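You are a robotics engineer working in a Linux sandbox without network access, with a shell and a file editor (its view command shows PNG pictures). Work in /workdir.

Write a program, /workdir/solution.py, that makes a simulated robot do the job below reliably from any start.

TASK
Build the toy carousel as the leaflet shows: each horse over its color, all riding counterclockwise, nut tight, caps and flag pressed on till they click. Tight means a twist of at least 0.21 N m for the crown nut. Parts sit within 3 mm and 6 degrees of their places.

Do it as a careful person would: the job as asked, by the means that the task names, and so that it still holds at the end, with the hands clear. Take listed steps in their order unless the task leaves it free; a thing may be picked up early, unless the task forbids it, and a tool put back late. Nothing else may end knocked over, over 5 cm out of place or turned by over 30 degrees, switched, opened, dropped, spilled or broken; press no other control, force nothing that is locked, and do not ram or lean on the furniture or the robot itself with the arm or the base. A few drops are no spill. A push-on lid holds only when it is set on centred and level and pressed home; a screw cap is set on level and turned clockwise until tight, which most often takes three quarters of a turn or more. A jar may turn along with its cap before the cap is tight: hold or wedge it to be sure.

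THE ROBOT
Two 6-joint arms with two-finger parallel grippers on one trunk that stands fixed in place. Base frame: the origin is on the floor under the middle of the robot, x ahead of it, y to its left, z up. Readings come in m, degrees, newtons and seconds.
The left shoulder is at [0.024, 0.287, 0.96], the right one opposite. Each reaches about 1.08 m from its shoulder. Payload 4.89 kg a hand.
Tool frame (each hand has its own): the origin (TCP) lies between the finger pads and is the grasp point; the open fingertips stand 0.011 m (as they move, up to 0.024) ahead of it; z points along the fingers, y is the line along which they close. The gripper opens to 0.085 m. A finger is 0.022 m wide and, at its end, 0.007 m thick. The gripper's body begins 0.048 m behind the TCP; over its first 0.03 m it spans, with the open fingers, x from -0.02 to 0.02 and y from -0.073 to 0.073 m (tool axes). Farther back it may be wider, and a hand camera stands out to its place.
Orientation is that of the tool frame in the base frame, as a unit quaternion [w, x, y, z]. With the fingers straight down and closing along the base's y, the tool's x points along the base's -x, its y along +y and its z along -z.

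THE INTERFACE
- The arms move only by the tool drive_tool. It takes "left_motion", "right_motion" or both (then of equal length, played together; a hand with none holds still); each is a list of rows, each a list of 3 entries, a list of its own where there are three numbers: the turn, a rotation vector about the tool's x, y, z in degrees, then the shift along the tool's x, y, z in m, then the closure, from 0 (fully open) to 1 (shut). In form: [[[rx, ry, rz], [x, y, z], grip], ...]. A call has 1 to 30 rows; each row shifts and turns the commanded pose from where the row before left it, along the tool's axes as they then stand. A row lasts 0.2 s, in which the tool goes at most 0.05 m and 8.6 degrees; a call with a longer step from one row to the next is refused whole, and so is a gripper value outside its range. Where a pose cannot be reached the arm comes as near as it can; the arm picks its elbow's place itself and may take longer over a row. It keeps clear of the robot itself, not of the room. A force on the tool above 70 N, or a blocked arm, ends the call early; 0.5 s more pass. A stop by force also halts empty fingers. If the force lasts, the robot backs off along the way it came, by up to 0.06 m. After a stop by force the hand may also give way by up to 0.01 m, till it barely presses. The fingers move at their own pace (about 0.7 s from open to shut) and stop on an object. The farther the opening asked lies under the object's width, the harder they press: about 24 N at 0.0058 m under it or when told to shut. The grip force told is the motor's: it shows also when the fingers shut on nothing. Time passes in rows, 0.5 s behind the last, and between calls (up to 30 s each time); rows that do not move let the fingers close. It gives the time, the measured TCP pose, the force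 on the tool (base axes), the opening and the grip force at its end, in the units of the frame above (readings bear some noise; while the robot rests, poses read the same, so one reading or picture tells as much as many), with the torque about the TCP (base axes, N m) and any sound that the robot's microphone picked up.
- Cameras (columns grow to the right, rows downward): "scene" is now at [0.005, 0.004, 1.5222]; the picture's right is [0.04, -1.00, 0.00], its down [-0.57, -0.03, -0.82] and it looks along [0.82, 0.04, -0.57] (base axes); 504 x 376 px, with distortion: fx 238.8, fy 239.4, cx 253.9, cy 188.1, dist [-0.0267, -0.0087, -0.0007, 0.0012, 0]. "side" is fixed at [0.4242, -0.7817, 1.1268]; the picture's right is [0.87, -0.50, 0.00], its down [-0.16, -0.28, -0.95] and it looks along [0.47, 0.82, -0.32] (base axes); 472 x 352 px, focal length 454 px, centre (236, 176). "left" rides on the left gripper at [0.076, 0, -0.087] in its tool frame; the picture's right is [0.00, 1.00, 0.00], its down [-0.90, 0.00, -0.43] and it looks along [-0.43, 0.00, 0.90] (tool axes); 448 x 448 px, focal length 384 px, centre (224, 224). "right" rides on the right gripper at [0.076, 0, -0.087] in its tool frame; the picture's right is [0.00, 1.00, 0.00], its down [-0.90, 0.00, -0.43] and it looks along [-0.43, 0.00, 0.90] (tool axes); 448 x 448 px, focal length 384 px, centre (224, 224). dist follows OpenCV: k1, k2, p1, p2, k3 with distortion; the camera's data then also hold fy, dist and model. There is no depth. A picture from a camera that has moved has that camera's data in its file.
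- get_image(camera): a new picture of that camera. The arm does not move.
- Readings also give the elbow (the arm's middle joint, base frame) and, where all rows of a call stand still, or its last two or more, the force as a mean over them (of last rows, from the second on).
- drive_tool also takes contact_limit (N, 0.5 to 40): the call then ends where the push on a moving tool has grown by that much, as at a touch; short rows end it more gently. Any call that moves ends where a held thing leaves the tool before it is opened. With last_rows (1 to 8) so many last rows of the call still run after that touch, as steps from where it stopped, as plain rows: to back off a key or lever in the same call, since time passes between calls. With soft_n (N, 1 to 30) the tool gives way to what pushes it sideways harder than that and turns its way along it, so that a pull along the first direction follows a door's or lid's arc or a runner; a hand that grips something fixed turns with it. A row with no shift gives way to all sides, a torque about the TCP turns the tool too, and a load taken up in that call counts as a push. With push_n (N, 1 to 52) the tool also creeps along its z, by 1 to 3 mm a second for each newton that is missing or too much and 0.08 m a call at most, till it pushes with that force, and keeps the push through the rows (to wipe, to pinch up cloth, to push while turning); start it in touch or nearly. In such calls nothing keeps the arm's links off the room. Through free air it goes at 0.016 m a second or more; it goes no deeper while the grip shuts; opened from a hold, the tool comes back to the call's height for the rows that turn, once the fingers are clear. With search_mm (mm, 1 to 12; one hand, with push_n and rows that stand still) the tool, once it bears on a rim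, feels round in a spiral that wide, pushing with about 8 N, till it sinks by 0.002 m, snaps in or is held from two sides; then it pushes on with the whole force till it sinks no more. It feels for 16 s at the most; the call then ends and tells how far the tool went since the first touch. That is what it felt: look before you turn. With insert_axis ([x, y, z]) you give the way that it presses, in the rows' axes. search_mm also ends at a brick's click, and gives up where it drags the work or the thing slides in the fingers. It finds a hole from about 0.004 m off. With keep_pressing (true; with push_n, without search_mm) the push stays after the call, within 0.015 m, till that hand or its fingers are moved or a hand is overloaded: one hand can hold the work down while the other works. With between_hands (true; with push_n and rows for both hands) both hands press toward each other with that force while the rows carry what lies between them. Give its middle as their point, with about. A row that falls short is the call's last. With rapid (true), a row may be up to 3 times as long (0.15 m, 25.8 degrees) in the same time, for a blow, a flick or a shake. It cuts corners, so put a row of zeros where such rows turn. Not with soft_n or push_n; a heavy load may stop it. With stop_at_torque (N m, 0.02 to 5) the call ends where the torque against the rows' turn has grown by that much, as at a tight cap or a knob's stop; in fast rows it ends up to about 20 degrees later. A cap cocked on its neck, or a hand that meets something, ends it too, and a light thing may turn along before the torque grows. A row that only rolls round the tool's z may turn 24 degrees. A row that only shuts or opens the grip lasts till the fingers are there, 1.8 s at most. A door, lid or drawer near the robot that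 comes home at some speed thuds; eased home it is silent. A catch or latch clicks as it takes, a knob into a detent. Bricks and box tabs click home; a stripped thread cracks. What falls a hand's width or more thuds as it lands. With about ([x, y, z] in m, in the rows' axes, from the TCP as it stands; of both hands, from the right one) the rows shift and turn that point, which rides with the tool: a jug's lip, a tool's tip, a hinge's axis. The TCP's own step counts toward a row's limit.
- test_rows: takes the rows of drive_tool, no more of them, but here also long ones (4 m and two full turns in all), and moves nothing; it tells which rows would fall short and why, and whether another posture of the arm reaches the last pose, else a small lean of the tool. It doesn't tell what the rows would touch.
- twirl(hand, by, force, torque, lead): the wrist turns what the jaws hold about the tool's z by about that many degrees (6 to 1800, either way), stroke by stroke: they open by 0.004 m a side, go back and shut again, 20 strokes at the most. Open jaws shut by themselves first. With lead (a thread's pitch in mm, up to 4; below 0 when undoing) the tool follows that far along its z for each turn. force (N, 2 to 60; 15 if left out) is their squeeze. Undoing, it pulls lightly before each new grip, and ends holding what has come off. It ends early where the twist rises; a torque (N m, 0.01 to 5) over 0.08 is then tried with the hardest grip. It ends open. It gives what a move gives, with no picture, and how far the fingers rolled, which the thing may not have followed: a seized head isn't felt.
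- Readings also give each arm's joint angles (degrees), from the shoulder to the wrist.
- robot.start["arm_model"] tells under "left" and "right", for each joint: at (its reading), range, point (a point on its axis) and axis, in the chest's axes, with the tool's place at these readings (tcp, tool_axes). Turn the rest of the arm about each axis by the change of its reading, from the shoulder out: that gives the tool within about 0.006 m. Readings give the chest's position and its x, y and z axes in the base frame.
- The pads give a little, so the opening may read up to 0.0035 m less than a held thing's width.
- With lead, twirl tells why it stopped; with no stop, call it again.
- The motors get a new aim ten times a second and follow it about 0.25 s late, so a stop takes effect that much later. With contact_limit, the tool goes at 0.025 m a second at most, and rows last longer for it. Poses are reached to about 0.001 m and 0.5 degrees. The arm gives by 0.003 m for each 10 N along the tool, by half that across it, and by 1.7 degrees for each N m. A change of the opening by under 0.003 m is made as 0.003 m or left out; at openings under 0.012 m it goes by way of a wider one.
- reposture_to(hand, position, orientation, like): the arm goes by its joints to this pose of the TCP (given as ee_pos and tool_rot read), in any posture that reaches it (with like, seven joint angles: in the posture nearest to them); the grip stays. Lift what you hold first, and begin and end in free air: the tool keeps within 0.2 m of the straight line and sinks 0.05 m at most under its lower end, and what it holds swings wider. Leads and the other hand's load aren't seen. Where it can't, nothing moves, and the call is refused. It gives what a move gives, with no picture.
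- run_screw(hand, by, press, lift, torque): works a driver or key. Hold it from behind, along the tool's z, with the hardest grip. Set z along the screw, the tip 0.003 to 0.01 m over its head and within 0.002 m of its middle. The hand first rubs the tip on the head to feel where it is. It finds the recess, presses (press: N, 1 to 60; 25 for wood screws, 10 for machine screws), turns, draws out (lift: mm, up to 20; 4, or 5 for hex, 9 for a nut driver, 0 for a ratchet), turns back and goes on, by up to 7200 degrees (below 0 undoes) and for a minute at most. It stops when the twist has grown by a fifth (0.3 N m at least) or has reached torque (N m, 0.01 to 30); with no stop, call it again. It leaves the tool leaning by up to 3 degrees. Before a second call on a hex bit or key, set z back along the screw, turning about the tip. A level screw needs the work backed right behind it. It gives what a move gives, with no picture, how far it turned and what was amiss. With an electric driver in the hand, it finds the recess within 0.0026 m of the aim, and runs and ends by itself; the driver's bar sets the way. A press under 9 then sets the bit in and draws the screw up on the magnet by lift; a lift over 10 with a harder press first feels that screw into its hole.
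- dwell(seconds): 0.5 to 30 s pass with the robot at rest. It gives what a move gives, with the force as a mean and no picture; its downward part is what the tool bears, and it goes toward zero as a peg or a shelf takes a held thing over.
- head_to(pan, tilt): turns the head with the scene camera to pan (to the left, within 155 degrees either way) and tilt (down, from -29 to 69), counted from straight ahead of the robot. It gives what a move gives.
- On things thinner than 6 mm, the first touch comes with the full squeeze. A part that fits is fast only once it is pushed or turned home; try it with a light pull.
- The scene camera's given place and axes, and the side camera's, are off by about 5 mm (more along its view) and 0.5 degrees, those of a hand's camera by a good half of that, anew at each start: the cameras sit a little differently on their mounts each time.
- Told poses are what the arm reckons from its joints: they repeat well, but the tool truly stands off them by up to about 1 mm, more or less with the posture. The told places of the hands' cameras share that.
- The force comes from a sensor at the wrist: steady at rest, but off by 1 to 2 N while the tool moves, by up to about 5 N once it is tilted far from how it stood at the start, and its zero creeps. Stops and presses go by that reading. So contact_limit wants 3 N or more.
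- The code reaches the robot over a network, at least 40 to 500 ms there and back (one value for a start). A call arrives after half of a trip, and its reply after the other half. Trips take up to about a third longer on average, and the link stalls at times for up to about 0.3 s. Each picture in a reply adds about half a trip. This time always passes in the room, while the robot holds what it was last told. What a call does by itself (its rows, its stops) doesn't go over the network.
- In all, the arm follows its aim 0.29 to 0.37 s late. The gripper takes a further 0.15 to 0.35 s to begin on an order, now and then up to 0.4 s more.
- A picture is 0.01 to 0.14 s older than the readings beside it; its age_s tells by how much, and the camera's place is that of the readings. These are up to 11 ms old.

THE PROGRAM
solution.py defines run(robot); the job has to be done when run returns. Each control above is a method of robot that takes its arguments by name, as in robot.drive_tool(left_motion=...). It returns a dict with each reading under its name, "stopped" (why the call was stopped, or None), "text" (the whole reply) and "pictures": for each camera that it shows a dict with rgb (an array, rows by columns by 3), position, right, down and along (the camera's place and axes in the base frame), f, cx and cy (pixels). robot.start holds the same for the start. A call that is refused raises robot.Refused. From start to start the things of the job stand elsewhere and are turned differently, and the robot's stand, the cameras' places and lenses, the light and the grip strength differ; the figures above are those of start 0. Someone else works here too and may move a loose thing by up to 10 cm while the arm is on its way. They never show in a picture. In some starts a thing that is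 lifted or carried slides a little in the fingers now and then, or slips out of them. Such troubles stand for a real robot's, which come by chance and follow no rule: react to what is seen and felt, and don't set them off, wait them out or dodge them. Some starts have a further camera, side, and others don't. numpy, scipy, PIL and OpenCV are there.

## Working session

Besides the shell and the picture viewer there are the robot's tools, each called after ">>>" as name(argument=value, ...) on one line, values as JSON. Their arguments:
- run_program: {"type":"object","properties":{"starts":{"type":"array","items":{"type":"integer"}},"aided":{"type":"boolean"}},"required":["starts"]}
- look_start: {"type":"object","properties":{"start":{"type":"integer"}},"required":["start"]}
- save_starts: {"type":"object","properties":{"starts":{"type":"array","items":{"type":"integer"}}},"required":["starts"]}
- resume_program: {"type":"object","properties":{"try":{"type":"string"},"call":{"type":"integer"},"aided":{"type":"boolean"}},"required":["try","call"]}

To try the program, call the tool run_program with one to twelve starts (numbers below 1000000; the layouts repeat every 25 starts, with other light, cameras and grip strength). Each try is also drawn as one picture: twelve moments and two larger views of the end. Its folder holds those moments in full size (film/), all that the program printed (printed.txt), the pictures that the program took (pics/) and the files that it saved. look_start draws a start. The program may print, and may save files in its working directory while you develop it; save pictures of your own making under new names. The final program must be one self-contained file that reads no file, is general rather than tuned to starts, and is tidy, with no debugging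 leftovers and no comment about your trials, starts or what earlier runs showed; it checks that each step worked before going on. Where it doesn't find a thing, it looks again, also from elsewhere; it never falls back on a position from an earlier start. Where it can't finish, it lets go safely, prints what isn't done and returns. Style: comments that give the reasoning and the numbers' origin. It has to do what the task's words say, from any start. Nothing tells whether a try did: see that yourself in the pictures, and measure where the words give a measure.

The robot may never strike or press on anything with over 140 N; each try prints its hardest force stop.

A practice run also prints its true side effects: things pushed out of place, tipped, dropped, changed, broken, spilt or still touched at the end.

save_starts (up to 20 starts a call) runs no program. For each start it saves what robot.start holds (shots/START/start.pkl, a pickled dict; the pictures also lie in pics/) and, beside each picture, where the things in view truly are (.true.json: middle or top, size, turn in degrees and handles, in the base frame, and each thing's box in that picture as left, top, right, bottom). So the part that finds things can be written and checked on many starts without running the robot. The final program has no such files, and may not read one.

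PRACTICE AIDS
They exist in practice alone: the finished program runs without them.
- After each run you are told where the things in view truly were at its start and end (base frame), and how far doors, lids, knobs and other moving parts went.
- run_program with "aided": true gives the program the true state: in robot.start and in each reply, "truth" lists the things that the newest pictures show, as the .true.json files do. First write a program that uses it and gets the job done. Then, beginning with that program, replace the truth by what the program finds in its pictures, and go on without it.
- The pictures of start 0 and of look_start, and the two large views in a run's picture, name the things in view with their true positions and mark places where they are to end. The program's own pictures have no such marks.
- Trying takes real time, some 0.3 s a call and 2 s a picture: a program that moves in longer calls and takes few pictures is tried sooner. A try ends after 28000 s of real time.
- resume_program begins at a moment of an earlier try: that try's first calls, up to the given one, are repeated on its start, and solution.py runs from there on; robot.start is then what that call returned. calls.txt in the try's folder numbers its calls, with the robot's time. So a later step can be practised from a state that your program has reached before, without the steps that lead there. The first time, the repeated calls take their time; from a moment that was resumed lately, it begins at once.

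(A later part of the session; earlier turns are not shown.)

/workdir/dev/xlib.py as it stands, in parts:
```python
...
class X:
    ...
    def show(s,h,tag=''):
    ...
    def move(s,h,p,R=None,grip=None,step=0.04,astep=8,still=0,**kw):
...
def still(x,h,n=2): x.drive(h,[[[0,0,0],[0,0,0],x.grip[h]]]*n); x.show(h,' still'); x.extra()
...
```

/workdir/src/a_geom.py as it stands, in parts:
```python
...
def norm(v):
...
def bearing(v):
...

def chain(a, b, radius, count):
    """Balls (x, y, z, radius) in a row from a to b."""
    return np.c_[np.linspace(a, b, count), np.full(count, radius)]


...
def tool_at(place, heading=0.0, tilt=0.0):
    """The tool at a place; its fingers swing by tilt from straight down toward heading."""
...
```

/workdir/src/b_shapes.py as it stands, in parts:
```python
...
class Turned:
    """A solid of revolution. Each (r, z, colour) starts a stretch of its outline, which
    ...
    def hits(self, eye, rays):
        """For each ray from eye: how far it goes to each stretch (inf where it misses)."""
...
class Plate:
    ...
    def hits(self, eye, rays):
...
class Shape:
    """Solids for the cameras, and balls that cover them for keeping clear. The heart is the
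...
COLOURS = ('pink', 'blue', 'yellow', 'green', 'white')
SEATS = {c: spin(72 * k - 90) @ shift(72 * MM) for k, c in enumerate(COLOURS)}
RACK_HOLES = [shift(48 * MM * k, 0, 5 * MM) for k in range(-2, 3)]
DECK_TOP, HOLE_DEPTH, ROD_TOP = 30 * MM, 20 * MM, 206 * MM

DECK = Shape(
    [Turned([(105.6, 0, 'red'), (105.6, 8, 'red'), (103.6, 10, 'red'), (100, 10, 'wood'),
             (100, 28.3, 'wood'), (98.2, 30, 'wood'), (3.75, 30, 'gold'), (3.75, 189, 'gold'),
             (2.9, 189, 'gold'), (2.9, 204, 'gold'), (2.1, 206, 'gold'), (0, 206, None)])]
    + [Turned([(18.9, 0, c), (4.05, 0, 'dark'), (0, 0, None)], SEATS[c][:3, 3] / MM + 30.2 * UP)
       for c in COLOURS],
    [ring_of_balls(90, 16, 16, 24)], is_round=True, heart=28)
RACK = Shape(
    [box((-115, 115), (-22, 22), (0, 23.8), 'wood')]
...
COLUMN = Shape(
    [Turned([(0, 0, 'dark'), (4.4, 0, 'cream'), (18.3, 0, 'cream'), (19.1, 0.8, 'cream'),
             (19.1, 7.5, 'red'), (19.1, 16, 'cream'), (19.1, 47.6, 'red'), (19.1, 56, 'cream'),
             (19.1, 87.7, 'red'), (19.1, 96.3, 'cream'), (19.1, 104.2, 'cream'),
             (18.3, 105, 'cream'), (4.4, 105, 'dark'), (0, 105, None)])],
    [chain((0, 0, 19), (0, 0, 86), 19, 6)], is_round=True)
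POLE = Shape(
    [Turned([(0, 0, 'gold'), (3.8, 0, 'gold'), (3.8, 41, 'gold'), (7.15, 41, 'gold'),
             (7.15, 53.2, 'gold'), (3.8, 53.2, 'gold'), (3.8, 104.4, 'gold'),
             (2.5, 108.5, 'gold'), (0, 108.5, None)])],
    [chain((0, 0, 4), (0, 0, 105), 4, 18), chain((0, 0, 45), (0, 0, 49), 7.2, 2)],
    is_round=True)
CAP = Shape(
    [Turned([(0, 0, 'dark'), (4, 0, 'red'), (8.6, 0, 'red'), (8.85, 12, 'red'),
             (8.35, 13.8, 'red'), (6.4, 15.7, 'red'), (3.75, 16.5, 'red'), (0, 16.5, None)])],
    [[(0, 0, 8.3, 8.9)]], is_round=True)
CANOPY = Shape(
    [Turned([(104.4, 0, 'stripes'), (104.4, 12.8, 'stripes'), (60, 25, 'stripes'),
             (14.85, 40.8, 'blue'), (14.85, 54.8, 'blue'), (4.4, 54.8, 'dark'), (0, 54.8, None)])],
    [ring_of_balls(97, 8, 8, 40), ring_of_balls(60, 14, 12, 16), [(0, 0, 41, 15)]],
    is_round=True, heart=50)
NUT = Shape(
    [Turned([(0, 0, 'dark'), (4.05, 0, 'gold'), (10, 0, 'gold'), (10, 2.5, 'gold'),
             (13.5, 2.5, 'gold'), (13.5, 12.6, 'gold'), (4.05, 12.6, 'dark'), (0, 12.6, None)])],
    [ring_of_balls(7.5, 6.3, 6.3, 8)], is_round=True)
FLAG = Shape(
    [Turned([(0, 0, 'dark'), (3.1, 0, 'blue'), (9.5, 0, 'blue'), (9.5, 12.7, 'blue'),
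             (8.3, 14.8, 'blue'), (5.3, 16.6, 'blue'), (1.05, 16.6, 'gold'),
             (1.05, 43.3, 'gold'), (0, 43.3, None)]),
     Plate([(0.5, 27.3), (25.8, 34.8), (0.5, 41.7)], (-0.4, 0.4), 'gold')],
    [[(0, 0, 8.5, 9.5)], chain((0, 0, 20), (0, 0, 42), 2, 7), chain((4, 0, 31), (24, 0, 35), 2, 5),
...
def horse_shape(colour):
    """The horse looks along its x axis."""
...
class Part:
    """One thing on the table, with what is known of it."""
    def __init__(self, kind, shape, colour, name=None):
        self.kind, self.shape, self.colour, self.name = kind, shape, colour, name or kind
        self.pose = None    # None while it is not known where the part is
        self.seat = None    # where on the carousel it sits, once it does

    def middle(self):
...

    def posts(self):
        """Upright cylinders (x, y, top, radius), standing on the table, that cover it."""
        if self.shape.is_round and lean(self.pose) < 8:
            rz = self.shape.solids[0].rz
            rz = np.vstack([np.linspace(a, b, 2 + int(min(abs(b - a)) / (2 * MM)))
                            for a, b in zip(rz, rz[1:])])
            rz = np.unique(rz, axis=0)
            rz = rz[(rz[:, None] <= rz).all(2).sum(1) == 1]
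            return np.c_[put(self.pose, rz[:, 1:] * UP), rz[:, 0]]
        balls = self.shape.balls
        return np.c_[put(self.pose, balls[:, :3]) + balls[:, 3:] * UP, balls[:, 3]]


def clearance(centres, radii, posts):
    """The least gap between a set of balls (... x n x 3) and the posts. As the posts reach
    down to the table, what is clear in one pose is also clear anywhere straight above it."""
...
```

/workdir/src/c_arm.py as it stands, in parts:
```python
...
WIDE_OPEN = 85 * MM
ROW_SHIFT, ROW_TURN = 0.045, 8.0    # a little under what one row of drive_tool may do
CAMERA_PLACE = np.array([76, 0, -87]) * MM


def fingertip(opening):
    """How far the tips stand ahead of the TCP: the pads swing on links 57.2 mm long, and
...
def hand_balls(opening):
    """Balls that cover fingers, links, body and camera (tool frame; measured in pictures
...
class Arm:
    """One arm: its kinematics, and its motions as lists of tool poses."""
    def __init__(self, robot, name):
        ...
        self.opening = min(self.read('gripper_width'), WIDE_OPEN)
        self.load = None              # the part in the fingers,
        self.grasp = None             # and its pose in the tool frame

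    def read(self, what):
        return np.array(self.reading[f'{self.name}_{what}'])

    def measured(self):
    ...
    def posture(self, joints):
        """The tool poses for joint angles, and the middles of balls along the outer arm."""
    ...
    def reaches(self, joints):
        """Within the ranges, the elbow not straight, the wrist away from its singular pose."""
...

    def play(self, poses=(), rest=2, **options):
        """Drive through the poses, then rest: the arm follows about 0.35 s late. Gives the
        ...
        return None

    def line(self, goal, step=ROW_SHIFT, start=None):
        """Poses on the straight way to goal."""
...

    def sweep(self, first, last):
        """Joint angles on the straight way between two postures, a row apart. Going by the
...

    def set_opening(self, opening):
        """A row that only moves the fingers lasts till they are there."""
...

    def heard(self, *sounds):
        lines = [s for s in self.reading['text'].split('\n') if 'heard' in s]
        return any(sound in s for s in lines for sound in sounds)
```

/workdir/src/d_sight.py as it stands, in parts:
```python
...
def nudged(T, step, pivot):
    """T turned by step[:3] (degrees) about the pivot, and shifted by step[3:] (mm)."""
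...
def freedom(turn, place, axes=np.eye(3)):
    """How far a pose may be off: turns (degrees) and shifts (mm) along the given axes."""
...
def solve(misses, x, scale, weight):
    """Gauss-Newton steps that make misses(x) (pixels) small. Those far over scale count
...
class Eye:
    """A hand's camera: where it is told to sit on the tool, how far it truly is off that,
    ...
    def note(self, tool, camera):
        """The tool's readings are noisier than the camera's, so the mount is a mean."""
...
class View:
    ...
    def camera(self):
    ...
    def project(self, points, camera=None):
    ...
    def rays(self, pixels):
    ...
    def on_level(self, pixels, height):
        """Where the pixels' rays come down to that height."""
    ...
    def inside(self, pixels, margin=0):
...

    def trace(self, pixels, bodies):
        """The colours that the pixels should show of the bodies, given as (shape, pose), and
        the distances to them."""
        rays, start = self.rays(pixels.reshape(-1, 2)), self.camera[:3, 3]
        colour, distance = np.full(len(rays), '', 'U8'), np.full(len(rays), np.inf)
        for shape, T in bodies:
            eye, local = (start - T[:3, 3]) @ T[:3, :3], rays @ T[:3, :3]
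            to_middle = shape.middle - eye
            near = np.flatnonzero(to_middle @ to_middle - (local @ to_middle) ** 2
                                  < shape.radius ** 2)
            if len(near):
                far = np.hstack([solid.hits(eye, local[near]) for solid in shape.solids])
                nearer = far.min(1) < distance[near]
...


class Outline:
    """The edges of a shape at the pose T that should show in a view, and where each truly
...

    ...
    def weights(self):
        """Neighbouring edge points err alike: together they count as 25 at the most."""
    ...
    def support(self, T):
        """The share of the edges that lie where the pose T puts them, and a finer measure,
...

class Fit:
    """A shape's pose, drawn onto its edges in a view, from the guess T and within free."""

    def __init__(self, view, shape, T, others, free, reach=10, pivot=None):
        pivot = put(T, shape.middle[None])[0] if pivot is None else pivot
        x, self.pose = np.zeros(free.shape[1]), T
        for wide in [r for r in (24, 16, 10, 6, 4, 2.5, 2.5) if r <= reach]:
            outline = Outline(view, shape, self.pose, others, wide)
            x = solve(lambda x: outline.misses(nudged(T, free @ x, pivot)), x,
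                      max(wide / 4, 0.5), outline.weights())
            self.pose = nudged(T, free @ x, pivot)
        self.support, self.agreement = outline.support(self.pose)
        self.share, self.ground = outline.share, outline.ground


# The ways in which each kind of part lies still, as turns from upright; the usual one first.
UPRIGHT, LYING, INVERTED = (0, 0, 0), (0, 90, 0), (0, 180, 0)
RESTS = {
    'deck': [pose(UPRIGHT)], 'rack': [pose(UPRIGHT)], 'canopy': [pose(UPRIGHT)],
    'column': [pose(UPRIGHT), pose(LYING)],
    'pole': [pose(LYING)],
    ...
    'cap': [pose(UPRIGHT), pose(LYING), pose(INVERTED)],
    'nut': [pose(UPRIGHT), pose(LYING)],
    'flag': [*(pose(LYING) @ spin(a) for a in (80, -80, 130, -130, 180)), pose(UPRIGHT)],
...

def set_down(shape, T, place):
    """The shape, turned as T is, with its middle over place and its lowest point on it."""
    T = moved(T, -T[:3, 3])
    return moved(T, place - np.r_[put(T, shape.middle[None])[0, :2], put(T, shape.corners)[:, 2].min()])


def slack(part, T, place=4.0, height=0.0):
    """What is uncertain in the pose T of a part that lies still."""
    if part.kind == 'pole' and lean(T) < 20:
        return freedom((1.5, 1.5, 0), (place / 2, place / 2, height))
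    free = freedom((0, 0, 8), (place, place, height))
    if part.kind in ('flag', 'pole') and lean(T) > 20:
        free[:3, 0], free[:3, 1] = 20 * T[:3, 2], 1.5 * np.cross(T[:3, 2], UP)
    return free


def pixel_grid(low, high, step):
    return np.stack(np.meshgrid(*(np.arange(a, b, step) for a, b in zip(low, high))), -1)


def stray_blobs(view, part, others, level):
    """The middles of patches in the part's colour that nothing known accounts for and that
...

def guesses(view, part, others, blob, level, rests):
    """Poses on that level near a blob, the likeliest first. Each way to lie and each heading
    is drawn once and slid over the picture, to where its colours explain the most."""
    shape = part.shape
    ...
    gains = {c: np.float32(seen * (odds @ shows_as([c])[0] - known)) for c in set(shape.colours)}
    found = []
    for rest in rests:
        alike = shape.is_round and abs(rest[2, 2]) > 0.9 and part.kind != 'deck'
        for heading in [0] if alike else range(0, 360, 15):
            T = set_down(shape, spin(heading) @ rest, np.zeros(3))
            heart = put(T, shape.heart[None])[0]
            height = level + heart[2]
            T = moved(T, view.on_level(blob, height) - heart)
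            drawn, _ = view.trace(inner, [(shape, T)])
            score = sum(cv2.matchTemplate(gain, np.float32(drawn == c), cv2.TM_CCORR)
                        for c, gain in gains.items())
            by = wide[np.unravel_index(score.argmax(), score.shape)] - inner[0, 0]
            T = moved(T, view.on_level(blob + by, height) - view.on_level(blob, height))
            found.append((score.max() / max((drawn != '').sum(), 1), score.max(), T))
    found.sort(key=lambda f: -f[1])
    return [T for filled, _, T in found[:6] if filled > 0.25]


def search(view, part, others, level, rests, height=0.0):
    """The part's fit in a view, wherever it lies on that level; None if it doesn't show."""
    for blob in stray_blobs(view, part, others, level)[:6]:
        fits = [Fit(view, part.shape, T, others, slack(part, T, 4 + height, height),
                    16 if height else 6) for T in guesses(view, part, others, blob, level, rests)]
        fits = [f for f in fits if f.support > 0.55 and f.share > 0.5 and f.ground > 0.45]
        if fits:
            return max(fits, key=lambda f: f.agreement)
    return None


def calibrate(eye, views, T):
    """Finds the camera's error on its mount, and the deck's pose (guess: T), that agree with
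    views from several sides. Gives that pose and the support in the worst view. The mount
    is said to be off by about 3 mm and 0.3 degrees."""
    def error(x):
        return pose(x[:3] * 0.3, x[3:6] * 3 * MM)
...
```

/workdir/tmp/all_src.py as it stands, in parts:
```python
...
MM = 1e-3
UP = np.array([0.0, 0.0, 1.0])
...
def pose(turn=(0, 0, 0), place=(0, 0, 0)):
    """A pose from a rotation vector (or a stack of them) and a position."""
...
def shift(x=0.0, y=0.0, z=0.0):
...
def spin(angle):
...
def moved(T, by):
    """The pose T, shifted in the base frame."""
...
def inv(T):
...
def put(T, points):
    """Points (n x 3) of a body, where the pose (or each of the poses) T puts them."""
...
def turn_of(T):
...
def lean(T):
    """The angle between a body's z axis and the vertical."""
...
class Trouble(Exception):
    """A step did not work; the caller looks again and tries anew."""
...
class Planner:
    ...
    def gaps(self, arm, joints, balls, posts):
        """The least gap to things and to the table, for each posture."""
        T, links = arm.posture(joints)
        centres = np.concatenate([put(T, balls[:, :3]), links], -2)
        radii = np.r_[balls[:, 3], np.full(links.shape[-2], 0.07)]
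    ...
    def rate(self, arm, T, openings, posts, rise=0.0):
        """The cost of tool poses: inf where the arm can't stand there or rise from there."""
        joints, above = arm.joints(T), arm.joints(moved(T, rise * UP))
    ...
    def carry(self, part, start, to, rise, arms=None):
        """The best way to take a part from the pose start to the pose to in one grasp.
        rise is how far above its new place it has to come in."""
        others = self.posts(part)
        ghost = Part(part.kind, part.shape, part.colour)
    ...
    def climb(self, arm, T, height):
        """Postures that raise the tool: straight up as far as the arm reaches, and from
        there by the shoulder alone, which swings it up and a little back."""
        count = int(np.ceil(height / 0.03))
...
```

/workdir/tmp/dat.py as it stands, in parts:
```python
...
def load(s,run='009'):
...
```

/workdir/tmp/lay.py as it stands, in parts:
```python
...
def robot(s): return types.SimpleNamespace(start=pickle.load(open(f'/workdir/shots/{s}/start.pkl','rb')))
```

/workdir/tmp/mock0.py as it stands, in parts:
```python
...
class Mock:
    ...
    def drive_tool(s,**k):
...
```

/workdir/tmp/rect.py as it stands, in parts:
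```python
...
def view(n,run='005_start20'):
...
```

```bash
cd /workdir; grep -n "poles" runs/006_start20/printed.txt | head; sed -n '/--- poles/,$p' runs/006_start20/printed.txt | grep -v "^move" | sed 's/ j=\[[^]]*\]//; s/ T=\[[^]]*\]//' | cut -c1-200 | head -90
```

```text
56:--- poles
--- poles
 t=63.7 pos=[0.9036, -0.1367, 0.9328] F=[-0.8, 0.1, -0.1] w=0.03 ff=0.1 stopped=None
 t=65.3 pos=[0.9042, -0.137, 0.8832] F=[-1.4, 0.5, -0.1] w=0.03 ff=0.1 stopped=None
 t=66.7 pos=[0.9042, -0.1372, 0.8529] F=[-0.7, -0.5, 0.0] w=0.03 ff=0.1 stopped=None
 t=68.1 pos=[0.9043, -0.1373, 0.853] F=[-0.8, -0.8, 0.2] w=0.03 ff=0.1 stopped=None
grip t=69.4 pos=[0.9043, -0.1373, 0.853] F=[-0.8, -0.8, 0.3] w=0.0081 ff=29.1 stopped=None
 still t=70.8 pos=[0.9043, -0.1373, 0.853] F=[-1.0, -0.9, 0.5] w=0.0081 ff=29.3 stopped=None
 t=72.4 pos=[0.9041, -0.1371, 0.858] F=[-1.0, -0.5, 0.0] w=0.0081 ff=28.5 stopped=None
 t=75.0 pos=[0.9047, -0.1377, 0.9079] F=[-0.4, -0.5, -0.7] w=0.0081 ff=28.6 stopped=None
 t=77.3 pos=[0.8071, 0.008, 0.9106] F=[-1.3, -0.9, 0.1] w=0.0081 ff=28.4 stopped=None
 t=78.9 pos=[0.8071, 0.006, 0.8824] F=[-1.3, -0.5, -0.2] w=0.0081 ff=28.4 stopped=None
 t=80.3 pos=[0.8062, 0.007, 0.8835] F=[-0.3, 0.0, 0.1] w=0.0081 ff=28.8 stopped=None
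 t=84.2 pos=[0.8066, 0.0069, 0.858] F=[-0.6, 0.0, 0.2] w=0.0081 ff=28.9 stopped=stopped in row 15 (right hand): the force on the tool changed by as much as was asked; the commanded pose now lies on th
   | stopped in row 15 (right hand): the force on the tool changed by as much as was asked; the commanded pose now lies on the row's line, as far along as the tool got
 still t=85.6 pos=[0.8066, 0.0069, 0.858] F=[-0.6, 0.0, -0.3] w=0.0081 ff=28.7 stopped=None
 t=87.2 pos=[0.8062, 0.0069, 0.8581] F=[0.2, -0.2, 3.3] w=0.0081 ff=28.7 stopped=None
 t=88.7 pos=[0.8064, 0.0069, 0.858] F=[-1.0, -0.8, 7.0] w=0.0081 ff=29.3 stopped=None
 t=90.3 pos=[0.8066, 0.007, 0.858] F=[-1.7, -1.0, 10.1] w=0.0081 ff=29.2 stopped=None
 t=92.1 pos=[0.8062, 0.0069, 0.858] F=[0.7, -1.2, 4.9] w=0.0081 ff=28.4 stopped=None
 t=93.7 pos=[0.8065, 0.0069, 0.858] F=[0.8, -0.9, 0.3] w=0.0081 ff=29.1 stopped=None
 t=95.2 pos=[0.806, 0.007, 0.8607] F=[0.0, 0.2, -0.7] w=0.0081 ff=28.5 stopped=None
 t=96.8 pos=[0.806, 0.0069, 0.8637] F=[-1.1, -0.4, -1.0] w=0.0081 ff=28.8 stopped=None
 t=99.3 pos=[0.8058, 0.007, 0.8581] F=[-0.3, 0.1, 0.4] w=0.0081 ff=29.0 stopped=stopped in row 9 (right hand): the force on the tool changed by as much as was asked; the commanded pose now lies on the
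   | stopped in row 9 (right hand): the force on the tool changed by as much as was asked; the commanded pose now lies on the row's line, as far along as the tool got
 still t=100.8 pos=[0.8058, 0.007, 0.8581] F=[-0.4, -0.2, -0.1] w=0.0081 ff=29.1 stopped=None
grip t=102.4 pos=[0.8057, 0.0069, 0.8578] F=[-0.4, -1.0, 0.1] w=0.0296 ff=0.0 stopped=None
 t=103.6 pos=[0.806, 0.0076, 0.9374] F=[-0.8, 0.3, 0.1] w=0.03 ff=0.2 stopped=None
 t=106.0 pos=[0.9092, -0.1846, 0.9332] F=[-0.7, -0.4, 0.0] w=0.0296 ff=0.0 stopped=None
 t=107.6 pos=[0.9098, -0.1835, 0.8832] F=[-1.4, 0.0, 0.5] w=0.0296 ff=0.0 stopped=None
 t=109.0 pos=[0.9099, -0.184, 0.8529] F=[-1.2, 0.6, -0.1] w=0.0296 ff=0.0 stopped=None
 t=110.4 pos=[0.9099, -0.184, 0.853] F=[-1.0, 0.5, -0.1] w=0.0296 ff=0.0 stopped=None
grip t=112.0 pos=[0.9104, -0.1841, 0.853] F=[-1.4, -0.3, 0.4] w=0.0081 ff=29.2 stopped=None
 still t=113.4 pos=[0.9104, -0.1841, 0.853] F=[-1.2, -0.2, 0.2] w=0.0081 ff=28.2 stopped=None
 t=115.0 pos=[0.9107, -0.184, 0.8579] F=[-1.2, -0.4, 0.3] w=0.0081 ff=29.0 stopped=None
 t=117.5 pos=[0.9105, -0.1843, 0.9077] F=[-0.4, 0.1, -0.1] w=0.0081 ff=29.2 stopped=None
 t=119.9 pos=[0.891, 0.0097, 0.9106] F=[-0.6, -0.5, -0.7] w=0.0081 ff=28.9 stopped=None
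 t=121.4 pos=[0.8921, 0.0084, 0.8831] F=[-1.2, -0.3, 0.2] w=0.0081 ff=28.6 stopped=None
 t=122.8 pos=[0.8915, 0.0087, 0.8825] F=[-0.5, -2.8, 0.4] w=0.0081 ff=28.8 stopped=None
 t=124.4 pos=[0.8912, 0.0086, 0.8796] F=[-0.9, -1.6, -0.6] w=0.0081 ff=28.1 stopped=stopped in row 4 (right hand): the force on the tool changed by as much as was asked; the commanded pose now lies on
   | stopped in row 4 (right hand): the force on the tool changed by as much as was asked; the commanded pose now lies on the row's line, as far along as the tool got
 still t=125.8 pos=[0.8915, 0.009, 0.8799] F=[-1.9, -2.3, -0.2] w=0.0081 ff=28.8 stopped=None
search t=146.0 pos=[0.8896, 0.0112, 0.8571] F=[-2.1, -1.9, 9.8] w=0.0081 ff=28.8 stopped=None
   | the right tool went since the first touch: [-0.0018, 0.0025, -0.0012]
 t=147.6 pos=[0.8895, 0.0111, 0.8571] F=[-2.0, -2.1, 12.0] w=0.0081 ff=28.8 stopped=None
 t=149.2 pos=[0.8898, 0.011, 0.8571] F=[-2.6, -2.4, 14.9] w=0.0081 ff=29.0 stopped=None
 t=150.7 pos=[0.89, 0.011, 0.8571] F=[-2.8, -2.3, 18.0] w=0.0081 ff=29.0 stopped=None
grip t=153.1 pos=[0.8903, 0.0098, 0.8559] F=[0.4, -4.0, -1.5] w=0.0292 ff=0.0 stopped=None
 t=154.3 pos=[0.8896, 0.0112, 0.9254] F=[-0.8, 0.3, 0.4] w=0.0296 ff=0.0 stopped=None
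 t=156.9 pos=[0.9175, -0.2321, 0.9342] F=[-0.8, 0.1, -0.2] w=0.0296 ff=0.0 stopped=None
 t=158.4 pos=[0.9174, -0.2318, 0.8825] F=[-1.3, -0.4, -0.3] w=0.0296 ff=0.1 stopped=None
 t=159.8 pos=[0.9168, -0.2321, 0.8529] F=[-0.5, -0.1, 0.6] w=0.0296 ff=0.0 stopped=None
 t=161.2 pos=[0.9168, -0.2323, 0.853] F=[-0.6, -0.2, 0.4] w=0.0296 ff=0.2 stopped=None
grip t=162.8 pos=[0.9168, -0.2322, 0.853] F=[-0.5, 0.0, 0.5] w=0.0081 ff=28.7 stopped=None
 still t=164.2 pos=[0.9168, -0.2322, 0.853] F=[-0.8, -0.2, 0.4] w=0.0081 ff=28.9 stopped=None
 t=165.8 pos=[0.9169, -0.2322, 0.8581] F=[-0.8, -0.1, -0.4] w=0.0081 ff=28.4 stopped=None
 t=168.4 pos=[0.9175, -0.2321, 0.9078] F=[-1.0, 0.5, -0.5] w=0.0081 ff=28.2 stopped=None
 t=171.5 pos=[0.7816, 0.0912, 0.9106] F=[-0.7, -0.2, -0.5] w=0.0081 ff=28.8 stopped=None
 t=173.1 pos=[0.7806, 0.0905, 0.8824] F=[-0.8, 0.1, 0.0] w=0.0081 ff=29.0 stopped=None
 t=174.5 pos=[0.7807, 0.0907, 0.8833] F=[-1.1, 0.2, -0.1] w=0.0081 ff=28.6 stopped=None
 t=176.6 pos=[0.7802, 0.0913, 0.8766] F=[-0.7, -0.6, -0.1] w=0.0081 ff=28.3 stopped=stopped in row 7 (right hand): the force on the tool changed by as much as was asked; the commanded pose now lies on
   | stopped in row 7 (right hand): the force on the tool changed by as much as was asked; the commanded pose now lies on the row's line, as far along as the tool got
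 still t=178.1 pos=[0.7801, 0.0914, 0.8768] F=[-0.7, -0.2, 0.1] w=0.0081 ff=29.0 stopped=None
search t=196.7 pos=[0.7777, 0.0855, 0.857] F=[2.1, 5.6, 6.8] w=0.0081 ff=29.4 stopped=None
   | the right tool went since the first touch: [-0.0025, -0.0058, -0.0011]
 t=198.2 pos=[0.7776, 0.0856, 0.857] F=[1.9, 5.3, 10.1] w=0.0081 ff=28.7 stopped=None
 t=199.8 pos=[0.7775, 0.0856, 0.857] F=[1.4, 5.0, 13.2] w=0.0081 ff=29.1 stopped=None
 t=201.4 pos=[0.7775, 0.0856, 0.857] F=[1.0, 4.6, 16.8] w=0.0081 ff=28.8 stopped=None
grip t=203.4 pos=[0.7782, 0.0859, 0.857] F=[-1.0, 0.1, 0.0] w=0.0296 ff=0.1 stopped=None
 t=204.6 pos=[0.7772, 0.0842, 0.9254] F=[-0.8, -0.7, -0.1] w=0.0296 ff=0.0 stopped=None
```

```bash
cd /workdir; df -h . | tail -1; cp -r src src_v0; python - <<'EOF'
import re
def sub(f,a,b,n=1):
    s=open(f).read(); assert s.count(a)>=1,(f,a); open(f,'w').write(s.replace(a,b) if n==0 else s.replace(a,b,n))
f='src/b_shapes.py'
sub(f,"""    [Turned([(104.4, 0, 'stripes'), (104.4, 12.8, 'stripes'), (60, 25, 'stripes'),
             (14.85, 40.8, 'blue'), (14.85, 54.8, 'blue'), (4.4, 54.8, 'dark'), (0, 54.8, None)])],""",
"""    [Turned([(104.4, 0, 'stripes'), (104.4, 13.4, 'stripes'), (60, 25.6, 'stripes'),
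             (14.85, 41.4, 'blue'), (14.85, 55.4, 'blue'), (4.4, 55.4, 'dark'), (0, 55.4, None)])],""")
sub(f,"""DECK_TOP, HOLE_DEPTH, ROD_TOP = 30 * MM, 20 * MM, 206 * MM
""","""DECK_TOP = 30 * MM
ROD_OUTLINE = [(3.75, 189, 'gold'), (2.9, 189, 'gold'), (2.9, 204, 'gold'), (2.1, 206, 'gold'),
               (0, 206, None)]

# The leaflet's steps in their order. For each kind of part: the height of its seat, how far
# above the seat it first meets its pin or hole, and how far above it may stop when it is
# only set on (caps and flag are then pressed home, the nut is screwed down).
STEPS = {
    'column': (30, 176, 2.5),
    'pole': (10, 20, 2.5),
    'horse': (44, 54.5, 2.5),
    'cap': (109.5, 9, 4.5),
    'canopy': (124, 71, 2.5),
    'nut': (179.4, 26.6, 10.5),
    'flag': (192, 14, 7),
}


def seat_of(kind, disc):
    \"\"\"A part's place in the deck's frame, over a disc or (None) on the rod. A quarter turn
    from the outward direction makes a horse ride counterclockwise.\"\"\"
    return shift(z=STEPS[kind][0] * MM) @ (SEATS[disc] @ spin(90) if disc else shift())

""")
sub(f,"""             (100, 28.3, 'wood'), (98.2, 30, 'wood'), (3.75, 30, 'gold'), (3.75, 189, 'gold'),
             (2.9, 189, 'gold'), (2.9, 204, 'gold'), (2.1, 206, 'gold'), (0, 206, None)])]""",
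"""             (100, 28.3, 'wood'), (98.2, 30, 'wood'), (3.75, 30, 'gold'), *ROD_OUTLINE])]""")
sub(f,"""RACK = Shape(""","""ROD_END = Shape([Turned([(3.75, 165, 'gold'), *ROD_OUTLINE])], is_round=True)
RACK = Shape(""")
sub(f,"""        self.pose = None    # None while it is not known where the part is
        self.seat = None    # where on the carousel it sits, once it does
""","""        self.pose = None        # where it was last seen
        self.lost = True        # it isn't there, or hasn't been seen yet
        self.fallen = False     # it may lie in any way
        self.on = None          # the rack or the deck, if that carries it
        self.disc = None        # the colour that it stands over, or is on its way to
        self.fast = False       # it has clicked, or is tight
""")
sub(f,"""def clearance(centres""","""def make_kit():
    \"\"\"All parts, the big ones first: once found, they aren't mistaken for smaller ones.\"\"\"
    return ([Part('deck', DECK, 'wood'), Part('canopy', CANOPY, 'blue'), Part('rack', RACK, 'wood'),
             Part('column', COLUMN, 'cream')]
            + [Part('horse', horse_shape(c), c, c + ' horse') for c in COLOURS]
            + [Part('pole', POLE, 'gold') for _ in COLOURS]
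            + [Part('flag', FLAG, 'blue'), Part('nut', NUT, 'gold')]
            + [Part('cap', CAP, 'red') for _ in COLOURS])


def trace(start, rays, bodies):
    \"\"\"The colour that each ray meets first on the bodies, given as (shape, pose), and how far
    it goes till then.\"\"\"
    colour, distance = np.full(len(rays), '', 'U8'), np.full(len(rays), np.inf)
    for shape, T in bodies:
        eye, local = (start - T[:3, 3]) @ T[:3, :3], rays @ T[:3, :3]
        to_middle = shape.middle - eye
        near = np.flatnonzero(to_middle @ to_middle - (local @ to_middle) ** 2 < shape.radius ** 2)
        if len(near):
            far = np.hstack([solid.hits(eye, local[near]) for solid in shape.solids])
            nearer = far.min(1) < distance[near]
            near, far = near[nearer], far[nearer]
            distance[near], colour[near] = far.min(1), np.array(shape.colours)[far.argmin(1)]
    return colour, distance


def clearance(centres""")

f='src/c_arm.py'
sub(f,"""CAMERA_PLACE = np.array([76, 0, -87]) * MM
""","""CAMERA_PLACE, CAMERA_AXIS = np.array([76, 0, -87]) * MM, np.array([-0.43, 0, 0.903])
GIVE = np.array([0.15, 0.15, 0.3]) * MM     # for each newton, along the tool's axes
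""")
sub(f,"""        self.load = None              # the part in the fingers,
        self.grasp = None             # and its pose in the tool frame
""","""        self.load = None              # the part in the fingers,
        self.grasp = None             # its pose in the tool frame,
        self.width = None             # and the opening that it keeps them at
        self.clicks = 0
        self.eye = Eye()
""")
s=open(f).read()
a=s.index("    def play(self"); b=s.index("    def line(self")
s=s[:a]+'''    def note(self, reading):
        self.reading = reading
        sounds = ' '.join(line for line in reading['text'].split('\\n') if 'heard' in line)
        self.clicks += 'snap' in sounds or 'click' in sounds
        return reading['stopped']

    def holds(self):
        return (self.read('gripper_width') > self.width - 4 * MM
                and 'left the tool' not in (self.reading['stopped'] or ''))

    def play(self, poses=(), rest=2, touch=None):
        """Drive through the poses, then rest: the arm follows about 0.35 s late. With touch
        (N) it stops at a contact of that force, and tells whether it did."""
        closure = float(np.clip(1 - self.opening / WIDE_OPEN, 0, 1))
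        poses = [self.aim, *poses]
        poses = np.array(poses + [poses[-1]] * rest)
        steps = inv(poses[:-1]) @ poses[1:]
        rows = [[turn.tolist(), step[:3, 3].tolist(), closure]
                for turn, step in zip(turn_of(steps), steps)]
        for chunk in np.array_split(np.arange(len(rows)), -(-len(rows) // 30)):
            stop = self.note(self.robot.drive_tool(
                **{self.name + '_motion': [rows[i] for i in chunk]},
                **({'contact_limit': touch} if touch else {})))
            self.aim = poses[chunk[-1] + 1]
            if self.load and not self.holds():
                stop = f'the {self.load.name} slipped out of the fingers'
            elif stop and 'as much as was asked' in stop:
                self.aim = moved(self.aim, self.read('ee_pos') - self.aim[:3, 3])
                return True
            if stop or 'out of reach' in self.reading['text']:
                self.aim = self.measured()
                raise Trouble(stop or 'a pose was out of reach')
        return False

    def nudge(self, by, step=ROW_SHIFT, touch=None):
        return self.play(self.line(moved(self.aim, by), step), touch=touch)

'''+s[b:]
a=s.index("\n    def heard(self"); s=s[:a]
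open(f,'w').write(s)

f='src/d_sight.py'
s=open(f).read()
a=s.index('''    def trace(self, pixels, bodies):'''); b=s.index("class Outline:")
s=s[:a]+'''    def trace(self, pixels, bodies):
        found = trace(self.camera[:3, 3], self.rays(pixels.reshape(-1, 2)), bodies)
        return [values.reshape(pixels.shape[:-1]) for values in found]

    def shows(self, part):
        """Whether some of the part may be in the picture."""
        depth = (part.middle() - self.camera[:3, 3]) @ self.camera[:3, 2]
        return depth > 0.02 and self.inside(self.project(part.middle()),
                                            -part.shape.radius * self.focal / depth)


'''+s[b:]
a=s.index("class Fit:"); b=s.index("# The ways in which each kind")
s=s[:a]+'''class Fit:
    """A shape's pose, drawn onto its edges in some views, from the guess T and within free."""

    def __init__(self, views, shape, T, others, free, reach=10, pivot=None):
        def misses(x):
            return np.concatenate([o.misses(nudged(T, free @ x, pivot)) for o in outlines])

        pivot = put(T, shape.middle[None])[0] if pivot is None else pivot
        x, self.pose = np.zeros(free.shape[1]), T
        for wide in [r for r in (24, 16, 10, 6, 4, 2.5, 2.5) if r <= reach]:
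            outlines = [Outline(view, shape, self.pose, others, wide) for view in views]
            x = solve(misses, x, max(wide / 4, 0.5), np.hstack([o.weights() for o in outlines]))
            self.pose = nudged(T, free @ x, pivot)
        counts = [len(o.points) + 1e-6 for o in outlines]
        self.support, self.agreement, self.ground = np.average(
            [(*o.support(self.pose), o.ground) for o in outlines], axis=0, weights=counts)
        self.share, self.count = max(o.share for o in outlines), sum(counts)


'''+s[b:]
s=s.replace("""    'nut': [pose(UPRIGHT), pose(LYING)],""","""    'nut': [pose(UPRIGHT), pose(LYING), pose(INVERTED)],""")
a=s.index("def set_down("); b=s.index("def pixel_grid")
s=s[:a]+'''def set_down(shape, T, place):
    """The shape, turned as T is, with its middle over place and its lowest point on it."""
    T = moved(T, -T[:3, 3])
    lowest = put(T, shape.corners)[:, 2].min()
    return moved(T, place - np.r_[put(T, shape.middle[None])[0, :2], lowest])


def has_heading(part, T):
    """Whether turning the part about the vertical makes a difference."""
    return part.kind == 'deck' or not part.shape.is_round or abs(T[2, 2]) < 0.9


def slack(part, T, place=4.0, height=0.0):
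    """What is uncertain in the pose T of a part that lies still."""
    free = freedom((0, 0, 8 * has_heading(part, T)), (place, place, height))
    if part.kind in ('flag', 'pole') and lean(T) > 20:
        free[:3, 0], free[:3, 1] = 20 * T[:3, 2], 2.5 * np.cross(T[:3, 2], UP)
    return free


'''+s[b:]
s=s.replace('''def guesses(view, part, others, blob, level, rests):
    """Poses on that level near a blob, the likeliest first. Each way to lie and each heading
    is drawn once and slid over the picture, to where its colours explain the most."""''','''def guesses(view, part, others, blob, level, rests):
    """The likeliest poses on that level near a blob. Each way to lie and each heading is
    drawn once and slid over the picture, to where its colours explain the most."""''')
a=s.index("    found = []\n    for rest in rests:"); b=s.index("def calibrate(")
s=s[:a]+'''    for rest in rests:
        found = []
        for heading in range(0, 360, 15) if has_heading(part, rest) else [0]:
            T = set_down(shape, spin(heading) @ rest, np.zeros(3))
            heart = put(T, shape.heart[None])[0]
            height = level + heart[2]
            T = moved(T, view.on_level(blob, height) - heart)
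            drawn, _ = view.trace(inner, [(shape, T)])
            score = sum(cv2.matchTemplate(gain, np.float32(drawn == c), cv2.TM_CCORR)
                        for c, gain in gains.items())
            by = wide[np.unravel_index(score.argmax(), score.shape)] - inner[0, 0]
            T = moved(T, view.on_level(blob + by, height) - view.on_level(blob, height))
            found.append((score.max() / max((drawn != '').sum(), 1), score.max(), T))
        found.sort(key=lambda f: -f[1])
        yield from (T for filled, _, T in found[:2 + 4 // len(rests)] if filled > 0.25)


def search(views, part, others, level, rests, height=0.0):
    """The part's fit, wherever in the first view it lies on that level (give or take height,
    in mm); None if it doesn't show. The deck is big enough to be told by a part of it."""
    least = 0.3 if part.kind == 'deck' else 0.62
    for blob in stray_blobs(views[0], part, others, level)[:6]:
        fits = [Fit(views, part.shape, T, others, slack(part, T, 4 + height, height),
                    16 if height else 6)
                for T in guesses(views[0], part, others, blob, level, rests)]
        fits = [f for f in fits
                if f.support > 0.55 and f.support * f.share > least and f.ground > 0.45]
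        if fits:
            return max(fits, key=lambda f: f.agreement)
    return None


'''+s[b:]
open(f,'w').write(s)
EOF
grep -n "HOLE_DEPTH\|ROD_TOP" src/*.py
```

```text
/dev/vda        252G  2.2G   79G   3% /
```

```bash
cd /workdir; python - <<'EOF'
f='src/d_sight.py'
s=open(f).read()
s=s.replace("""    least = 0.3 if part.kind == 'deck' else 0.62
""","""    support, shown = (0.45, 0.3) if part.kind == 'deck' else (0.55, 0.62)
""").replace("if f.support > 0.55 and f.support * f.share > least and f.ground > 0.45]","if f.support > support and f.support * f.share > shown and f.ground > 0.45]")
open(f,'w').write(s)
EOF
cat > src/e_plan.py <<'EOF'


# ---------------------------------------------------------------------------------------
# Planning: which hand takes a part how, and by which way it goes.
# ---------------------------------------------------------------------------------------

# Where the pads may meet each kind of part (mm): the point, the part's width there, the
# turn of the closing line about the bore, and how far the tips may go past the point.
# The later holds are for a part that lies on its side: a horse by chest and tail.
HOLDS = {
    'column': [((0, 0, 94), 38, 0, (10,))],
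    'pole': [((0, 0, 97), 7.8, 0, (9, 5)), ((0, 0, 49), 14.3, 0, (5, 3.5, 2))],
    'horse': [((0, 0, 30), 16, 0, (8,)), ((-2, 0, 15), 54, 90, (8, 5, 3))],
    'cap': [((0, 0, 7.5), 17.5, 0, (5, 3.5, 2))],
    'canopy': [((0, 0, 52), 29.7, 0, (7, 5, 3))],
    'nut': [((0, 0, 7.5), 27, 0, (5, 3.5, 2))],
    'flag': [((0, 0, 8), 19, 0, (5.5, 4, 2.5))],
    'deck': [((0, 0, 168), 7.5, 0, (10,))],
}
ROOM = 14 * MM          # the fingers go down this much wider than the part,
RELEASE = 9 * MM        # and let go by this much
STEEPEST = 56           # degrees from straight down; beyond it the wrist nears the table
HEADINGS = np.arange(0, 360, 10.0)
STRAYS = 0.1            # how far someone else may move a thing
GOOD = 12               # a plan that costs less has room to spare


class Move:
    """One carry: the arm, the part's pose in its tool frame, the part's width between the
    pads, and its pose afterwards."""

    def __init__(self, cost, part, arm, grasp, width, to):
        self.cost, self.part, self.arm = cost, part, arm
        self.grasp, self.width, self.to = grasp, width, to
        self.is_relay = False


def cheapest(moves):
    return min(filter(None, moves), key=lambda move: move.cost, default=None)


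def grasps(kind, upright):
    """Yields, for each hold and each pitch about the closing line, the part's width, the
    line's turn, and tool poses in the part's frame with their costs, the fullest contact
    first."""
    for rank, (point, width, turn, depths) in enumerate(HOLDS[kind][:1 if upright else 2]):
        cost, x, depth = np.array(sorted((abs(x) / 12 + (depths[0] - d) / 4 + rank, x, d)
                                         for x in (0, -3, 3, -6, 6) for d in depths)).T
        on_pad = pose(place=-np.c_[x * MM, 0 * x, fingertip(width * MM) - depth * MM])
        for angle in np.arange(-172.5, 181, 7.5):
            yield width * MM, turn, tool_at(np.array(point) * MM, turn, angle) @ on_pad, cost


def level_spins(part, T, turn):
    """Groups of turns about the bore by which a part at T is held with a level closing
    line; within a group the hand leans alike."""
    if not has_heading(part, T) or part.kind == 'deck':
        return [HEADINGS]
    first = 0 if part.kind == 'horse' or abs(T[2, 2]) > 0.9 else bearing(T[2, :2]) - turn
    return [np.array([first]), np.array([first + 180.0])]


def balls_of(part, T):
    return np.c_[put(T, part.shape.balls[:, :3]), part.shape.balls[:, 3]]


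class Planner:
    """Knows where the things are, and finds poses and ways among them."""

    def __init__(self, robot):
        self.arms = [Arm(robot, 'left'), Arm(robot, 'right')]
        self.parts = make_kit()
        self.deck, self.canopy, self.rack = self.parts[:3]
        self.table = 0.74       # a usual table's height, till the cameras have measured it
        self.caution = []       # further posts, where unseen things may stand
        self.cells = grid((0.4, -0.8), (1.1, 0.8), 0.01)
        self.bare = np.zeros(self.cells.shape[:2], bool)    # cells that showed the table's top

    def kind(self, kind):
        return [part for part in self.parts if part.kind == kind]

    def relocate(self, part, T):
        """A part takes along what it carries."""
        for rider in self.parts:
            if rider.on is part:
                rider.pose = T @ inv(part.pose) @ rider.pose
        part.pose = T

    def posts(self, *without):
        without = [*without, *(arm.load for arm in self.arms)]
        return np.vstack([np.zeros((0, 4)), *self.caution] + [
            p.posts() for p in self.parts
            if p.pose is not None and p not in without and (p.on is None or p.on not in without)])

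    def gaps(self, arm, joints, balls, posts):
        """The least gap to things and to the table, for each posture."""
        T, links = arm.posture(joints)
        centres = np.concatenate([put(T, balls[:, :3]), links], -2)
        radii = np.r_[balls[:, 3], np.full(links.shape[-2], 0.07)]
        return clearance(centres, radii, posts), (centres[..., 2] - radii).min(-1) - self.table

    def rate(self, arm, T, openings, posts, rise=0.0, margin=1.5 * MM):
        """The cost of tool poses: inf where the arm can't stand there or rise from there."""
        joints, above = arm.joints(T), arm.joints(moved(T, rise * UP))
        tilt = 180 - lean(T)
        # The other arm waits beyond 0.45 m on its own side, and a wall may be near.
        wrist = -arm.side * (T[:, 1, 3] - arm.hand * T[:, 1, 2])
        fine = (arm.reaches(joints) & arm.reaches(above) & (tilt < STEEPEST + 1.5 - margin / MM)
                & (abs(joints[:, 5] - above[:, 5]) < 90) & (wrist > -0.28) & (wrist < 0.72))
        cost = np.full(len(T), np.inf)
        if fine.any():
            balls = np.vstack([hand_balls(w) for w in openings])
            gap, floor = self.gaps(arm, joints[fine], balls, posts)
            elbow = np.minimum(joints[fine, 2], above[fine, 2] + 5)
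            # A camera on the upper side of a leaning hand sees little past the held part.
            cost[fine] = np.where(
                (gap > margin) & (floor > margin - 0.3 * MM),
                (tilt[fine] / 35) ** 2 + 2 * np.maximum(T[fine, 2, 0], 0)
                + (np.maximum(32 - elbow, 0) / 14) ** 2 + (np.maximum(9 - gap / MM, 0) / 4) ** 2
                + (joints[fine, 5] / 200) ** 2 + np.maximum(-wrist[fine], 0) * 3, np.inf)
        return cost

    def best_pose(self, T, openings, posts, rise):
        """The arm and the one of the tool poses T that suit best; None if there are none."""
        cost = np.array([self.rate(arm, T, openings, posts, rise) for arm in self.arms])
        arm, index = np.unravel_index(cost.argmin(), cost.shape)
        return (self.arms[arm], T[index]) if np.isfinite(cost.min()) else None

    def carry(self, part, start, to, rise, spare=0.0):
        """The best way to take a part from the pose start to the pose to in one grasp.
        rise is how far above its new place it has to come in, spare how much wider than
        usual the fingers are to be on their way down."""
        others = self.posts(part)
        around, best = np.vstack([others, part.posts(start)]), None
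        for width, turn, holds, costs in grasps(part.kind, lean(start) < 20):
            pads, taken = hand_balls(width)[:15], level_spins(part, start, turn)
            # Only a round part may end turned about its bore in another way than it was.
            pairs = (zip(taken, taken) if not part.shape.is_round else
                     [(a, b) for a in taken for b in level_spins(part, to, turn)])
            for one, other in pairs:
                picks, places = start @ spin(one), to @ spin(other)
                ends = np.array([picks[0], places[0]])[:, None] @ holds
                if lean(ends).min() < 180 - STEEPEST or abs(ends[..., 2, 1]).max() > 0.3:
                    continue
                # The pads must stay off the table; small parts may be let go 3 mm high.
                low = (put(ends, pads[:, :3])[..., 2] - pads[:, 3]).min(-1) - self.table
                fit = np.flatnonzero((low[0] > 1.8 * MM) & (low[1] > -1.2 * MM))
                if not len(fit):
                    continue
                hold, places = holds[fit[0]], moved(places, max(1.8 * MM - low[1, fit[0]], 0) * UP)
                for arm in self.arms:
                    a = self.rate(arm, picks @ hold, (width + ROOM + spare,), around, 0.05)
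                    if a.min() + costs[fit[0]] >= (best.cost if best else np.inf):
                        continue
                    b = self.rate(arm, places @ hold, (width, width + RELEASE), others, rise)
                    cost = a.min() + 1.5 * b.min() + costs[fit[0]]
                    if cost < (best.cost if best else np.inf):
                        turned = spin(one[a.argmin()])
                        best = Move(cost, part, arm, inv(turned @ hold), width,
                                    places[b.argmin()] @ inv(turned))
        return best

    def spots(self, part):
        """Some free places on the table for a part, those that both arms reach well first."""
        room = part.shape.radius + 0.02
        cells = self.cells[cv2.distanceTransform(np.uint8(self.bare), cv2.DIST_L2, 5) > room * 100]
        for x, y, _, radius in self.posts(part):
            cells = cells[norm(cells - (x, y)) > radius + room + 0.01]
        cells, spots = cells[np.argsort(norm((cells - (0.66, 0)) * (1.5, 1)))], []
        while len(cells) and len(spots) < 5:
            spots.append(np.r_[cells[0], self.table])
            cells = cells[norm(cells - cells[0]) > 0.07]
        return spots

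    def relay(self, part, to, rise):
        """The first of two carries, with a stop on the table: there the part changes hands,
        or is taken anew to be turned further."""
        lying = part.kind == 'pole' or lean(part.pose) > 135
        rest, best = pose(LYING if lying else UPRIGHT), None
        for spot in self.spots(part):
            for heading in range(0, 360, 30) if has_heading(part, rest) else [0]:
                stop = set_down(part.shape, spin(heading) @ rest, spot)
                second = self.carry(part, stop, to, rise)
                first = second and self.carry(part, part.pose, stop, 0.03)
                if first:
                    first.cost, first.is_relay = first.cost + second.cost + 4, True
                    best = cheapest([best, first])
            if best and best.cost < GOOD + 4:
                break
        return best

    def viewpoint(self, arm, target, distance, heading=0.0, tilt=0.0):
        """A tool pose whose camera looks at target from about that far; None if there is
        none. The heading counts from the direction in which the arm reaches out."""
        T = tool_at(target, bearing(target - arm.base) + heading, tilt)
        farther = distance + np.array([0, 0.03, 0.06, 0.1, 0.14])[:, None]
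        T = T @ pose(place=-CAMERA_PLACE - CAMERA_AXIS * farther)
        fine = np.isfinite(self.rate(arm, T, (WIDE_OPEN,), self.posts(), margin=15 * MM))
        return T[fine][0] if fine.any() else None

    def climb(self, arm, T, height):
        """Postures that raise the tool: straight up as far as the arm reaches, and from
        there by the shoulder alone, which swings it up and a little back."""
        count = int(np.ceil(height / 0.03))
        joints = arm.joints(moved(np.repeat(T[None], count + 1, 0),
                                  np.linspace(0, height, count + 1)[:, None] * UP))
        for i in range(1, count + 1):
            if not arm.reaches(joints[i]) or abs(joints[i] - joints[i - 1]).max() > 30:
                swing = np.degrees(height / count / (arm.upper + arm.fore))
                joints[i] = joints[i - 1] - swing * np.array([0, 1, 0, 1, 0, 0])
        return joints

    def route(self, arm, goal, opening):
        """Tool poses up, and from there across and down to goal, no higher than it takes to
        pass everything by 12 mm. What slips out of the fingers then doesn't fall far."""
        balls = [hand_balls(arm.opening), hand_balls(opening)]
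        balls = np.vstack(balls + ([balls_of(arm.load, arm.grasp)] if arm.load else []))
        posts = np.vstack([self.posts()] + [p.posts() + (0, 0, 0, STRAYS) for p in self.parts
                                            if p.lost and p.pose is not None])
        if np.isnan(arm.joints(np.array([arm.aim, goal]))).any():
            raise Trouble('a pose is out of reach')
        heights = (0, 0.02, 0.045, 0.075, 0.11, 0.15, 0.2, 0.26, 0.32)
        ups, downs = ([(h, joints) for h in heights for joints in [self.climb(arm, T, h)]
                       if np.min(self.gaps(arm, joints[-1], balls, posts)) > 12 * MM]
                      for T in (arm.aim, goal))
        for _, up, down in sorted(((a + 1.1 * b, up, down[::-1]) for a, up in ups
                                   for b, down in downs), key=lambda way: way[0]):
            across = arm.sweep(up[-1], down[0])
            way = np.linspace(up[-1], down[0], 3 * len(across) + 1)
            if np.min(self.gaps(arm, way, balls, posts)) > 12 * MM:
                # A row of rest at each corner keeps the lagging arm from cutting it.
                rising = arm.through([*up[1:], *up[1:][-1:]], arm.aim)
                return rising, arm.through([*across, *down[:-1][:1], *down[1:]],
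                                           (rising or [arm.aim])[-1])
        raise Trouble('there is no free way')

    def go(self, arm, goal, opening=None):
        """Move an arm, with the other one out of the way."""
        for other in self.arms:
            if other is not arm:
                self.park(other)
        self.travel(arm, goal, arm.opening if opening is None else opening)

    def park(self, arm):
        """Beside the table's front corner, where the other arm doesn't come."""
        place = np.array([0.48, -0.52 * arm.side, 1.04])
        if norm(arm.aim[:3, 3] - place) > 0.02:
            self.travel(arm, tool_at(place), arm.opening)

    def travel(self, arm, goal, opening):
        rising, onward = self.route(arm, goal, opening)
        if opening != arm.opening:
            # The fingers move only once they are clear of what they have let go.
            if rising:
                arm.play(rising, rest=0)
            arm.set_opening(opening)
            rising = []
        arm.play(rising + onward)
EOF
python - <<'EOF'
def sub(f,a,b,n=1):
    s=open(f).read(); assert s.count(a)>=1,(f,a); open(f,'w').write(s.replace(a,b) if n==0 else s.replace(a,b,n))
sub('src/c_arm.py','''    def set_opening(''','''    def through(self, postures, start):
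        """Poses that lead from start through the postures."""
        poses = [start]
        for joints in postures:
            poses += self.line(self.posture(joints)[0], start=poses[-1])
        return poses[1:]

    def set_opening(''')
sub('src/b_shapes.py','''    def posts(self):
        """Upright cylinders (x, y, top, radius), standing on the table, that cover it."""
        if self.shape.is_round and lean(self.pose) < 8:''','''    def posts(self, T=None):
        """Upright cylinders (x, y, top, radius), standing on the table, that cover it."""
        T = self.pose if T is None else T
        if self.shape.is_round and lean(T) < 8:''')
sub('src/b_shapes.py',"put(self.pose, rz[:, 1:] * UP)","put(T, rz[:, 1:] * UP)")
sub('src/b_shapes.py',"put(self.pose, balls[:, :3])","put(T, balls[:, :3])")
sub('src/d_sight.py','''def pixel_grid(low, high, step):
    return np.stack(np.meshgrid(*(np.arange(a, b, step) for a, b in zip(low, high))), -1)


''','')
sub('src/d_sight.py','pixel_grid','grid',0)
sub('src/a_geom.py','''def chain(''','''def grid(low, high, step):
    return np.stack(np.meshgrid(*(np.arange(a, b, step) for a, b in zip(low, high))), -1)


def chain(''')
EOF
```

```text
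(no output)
```

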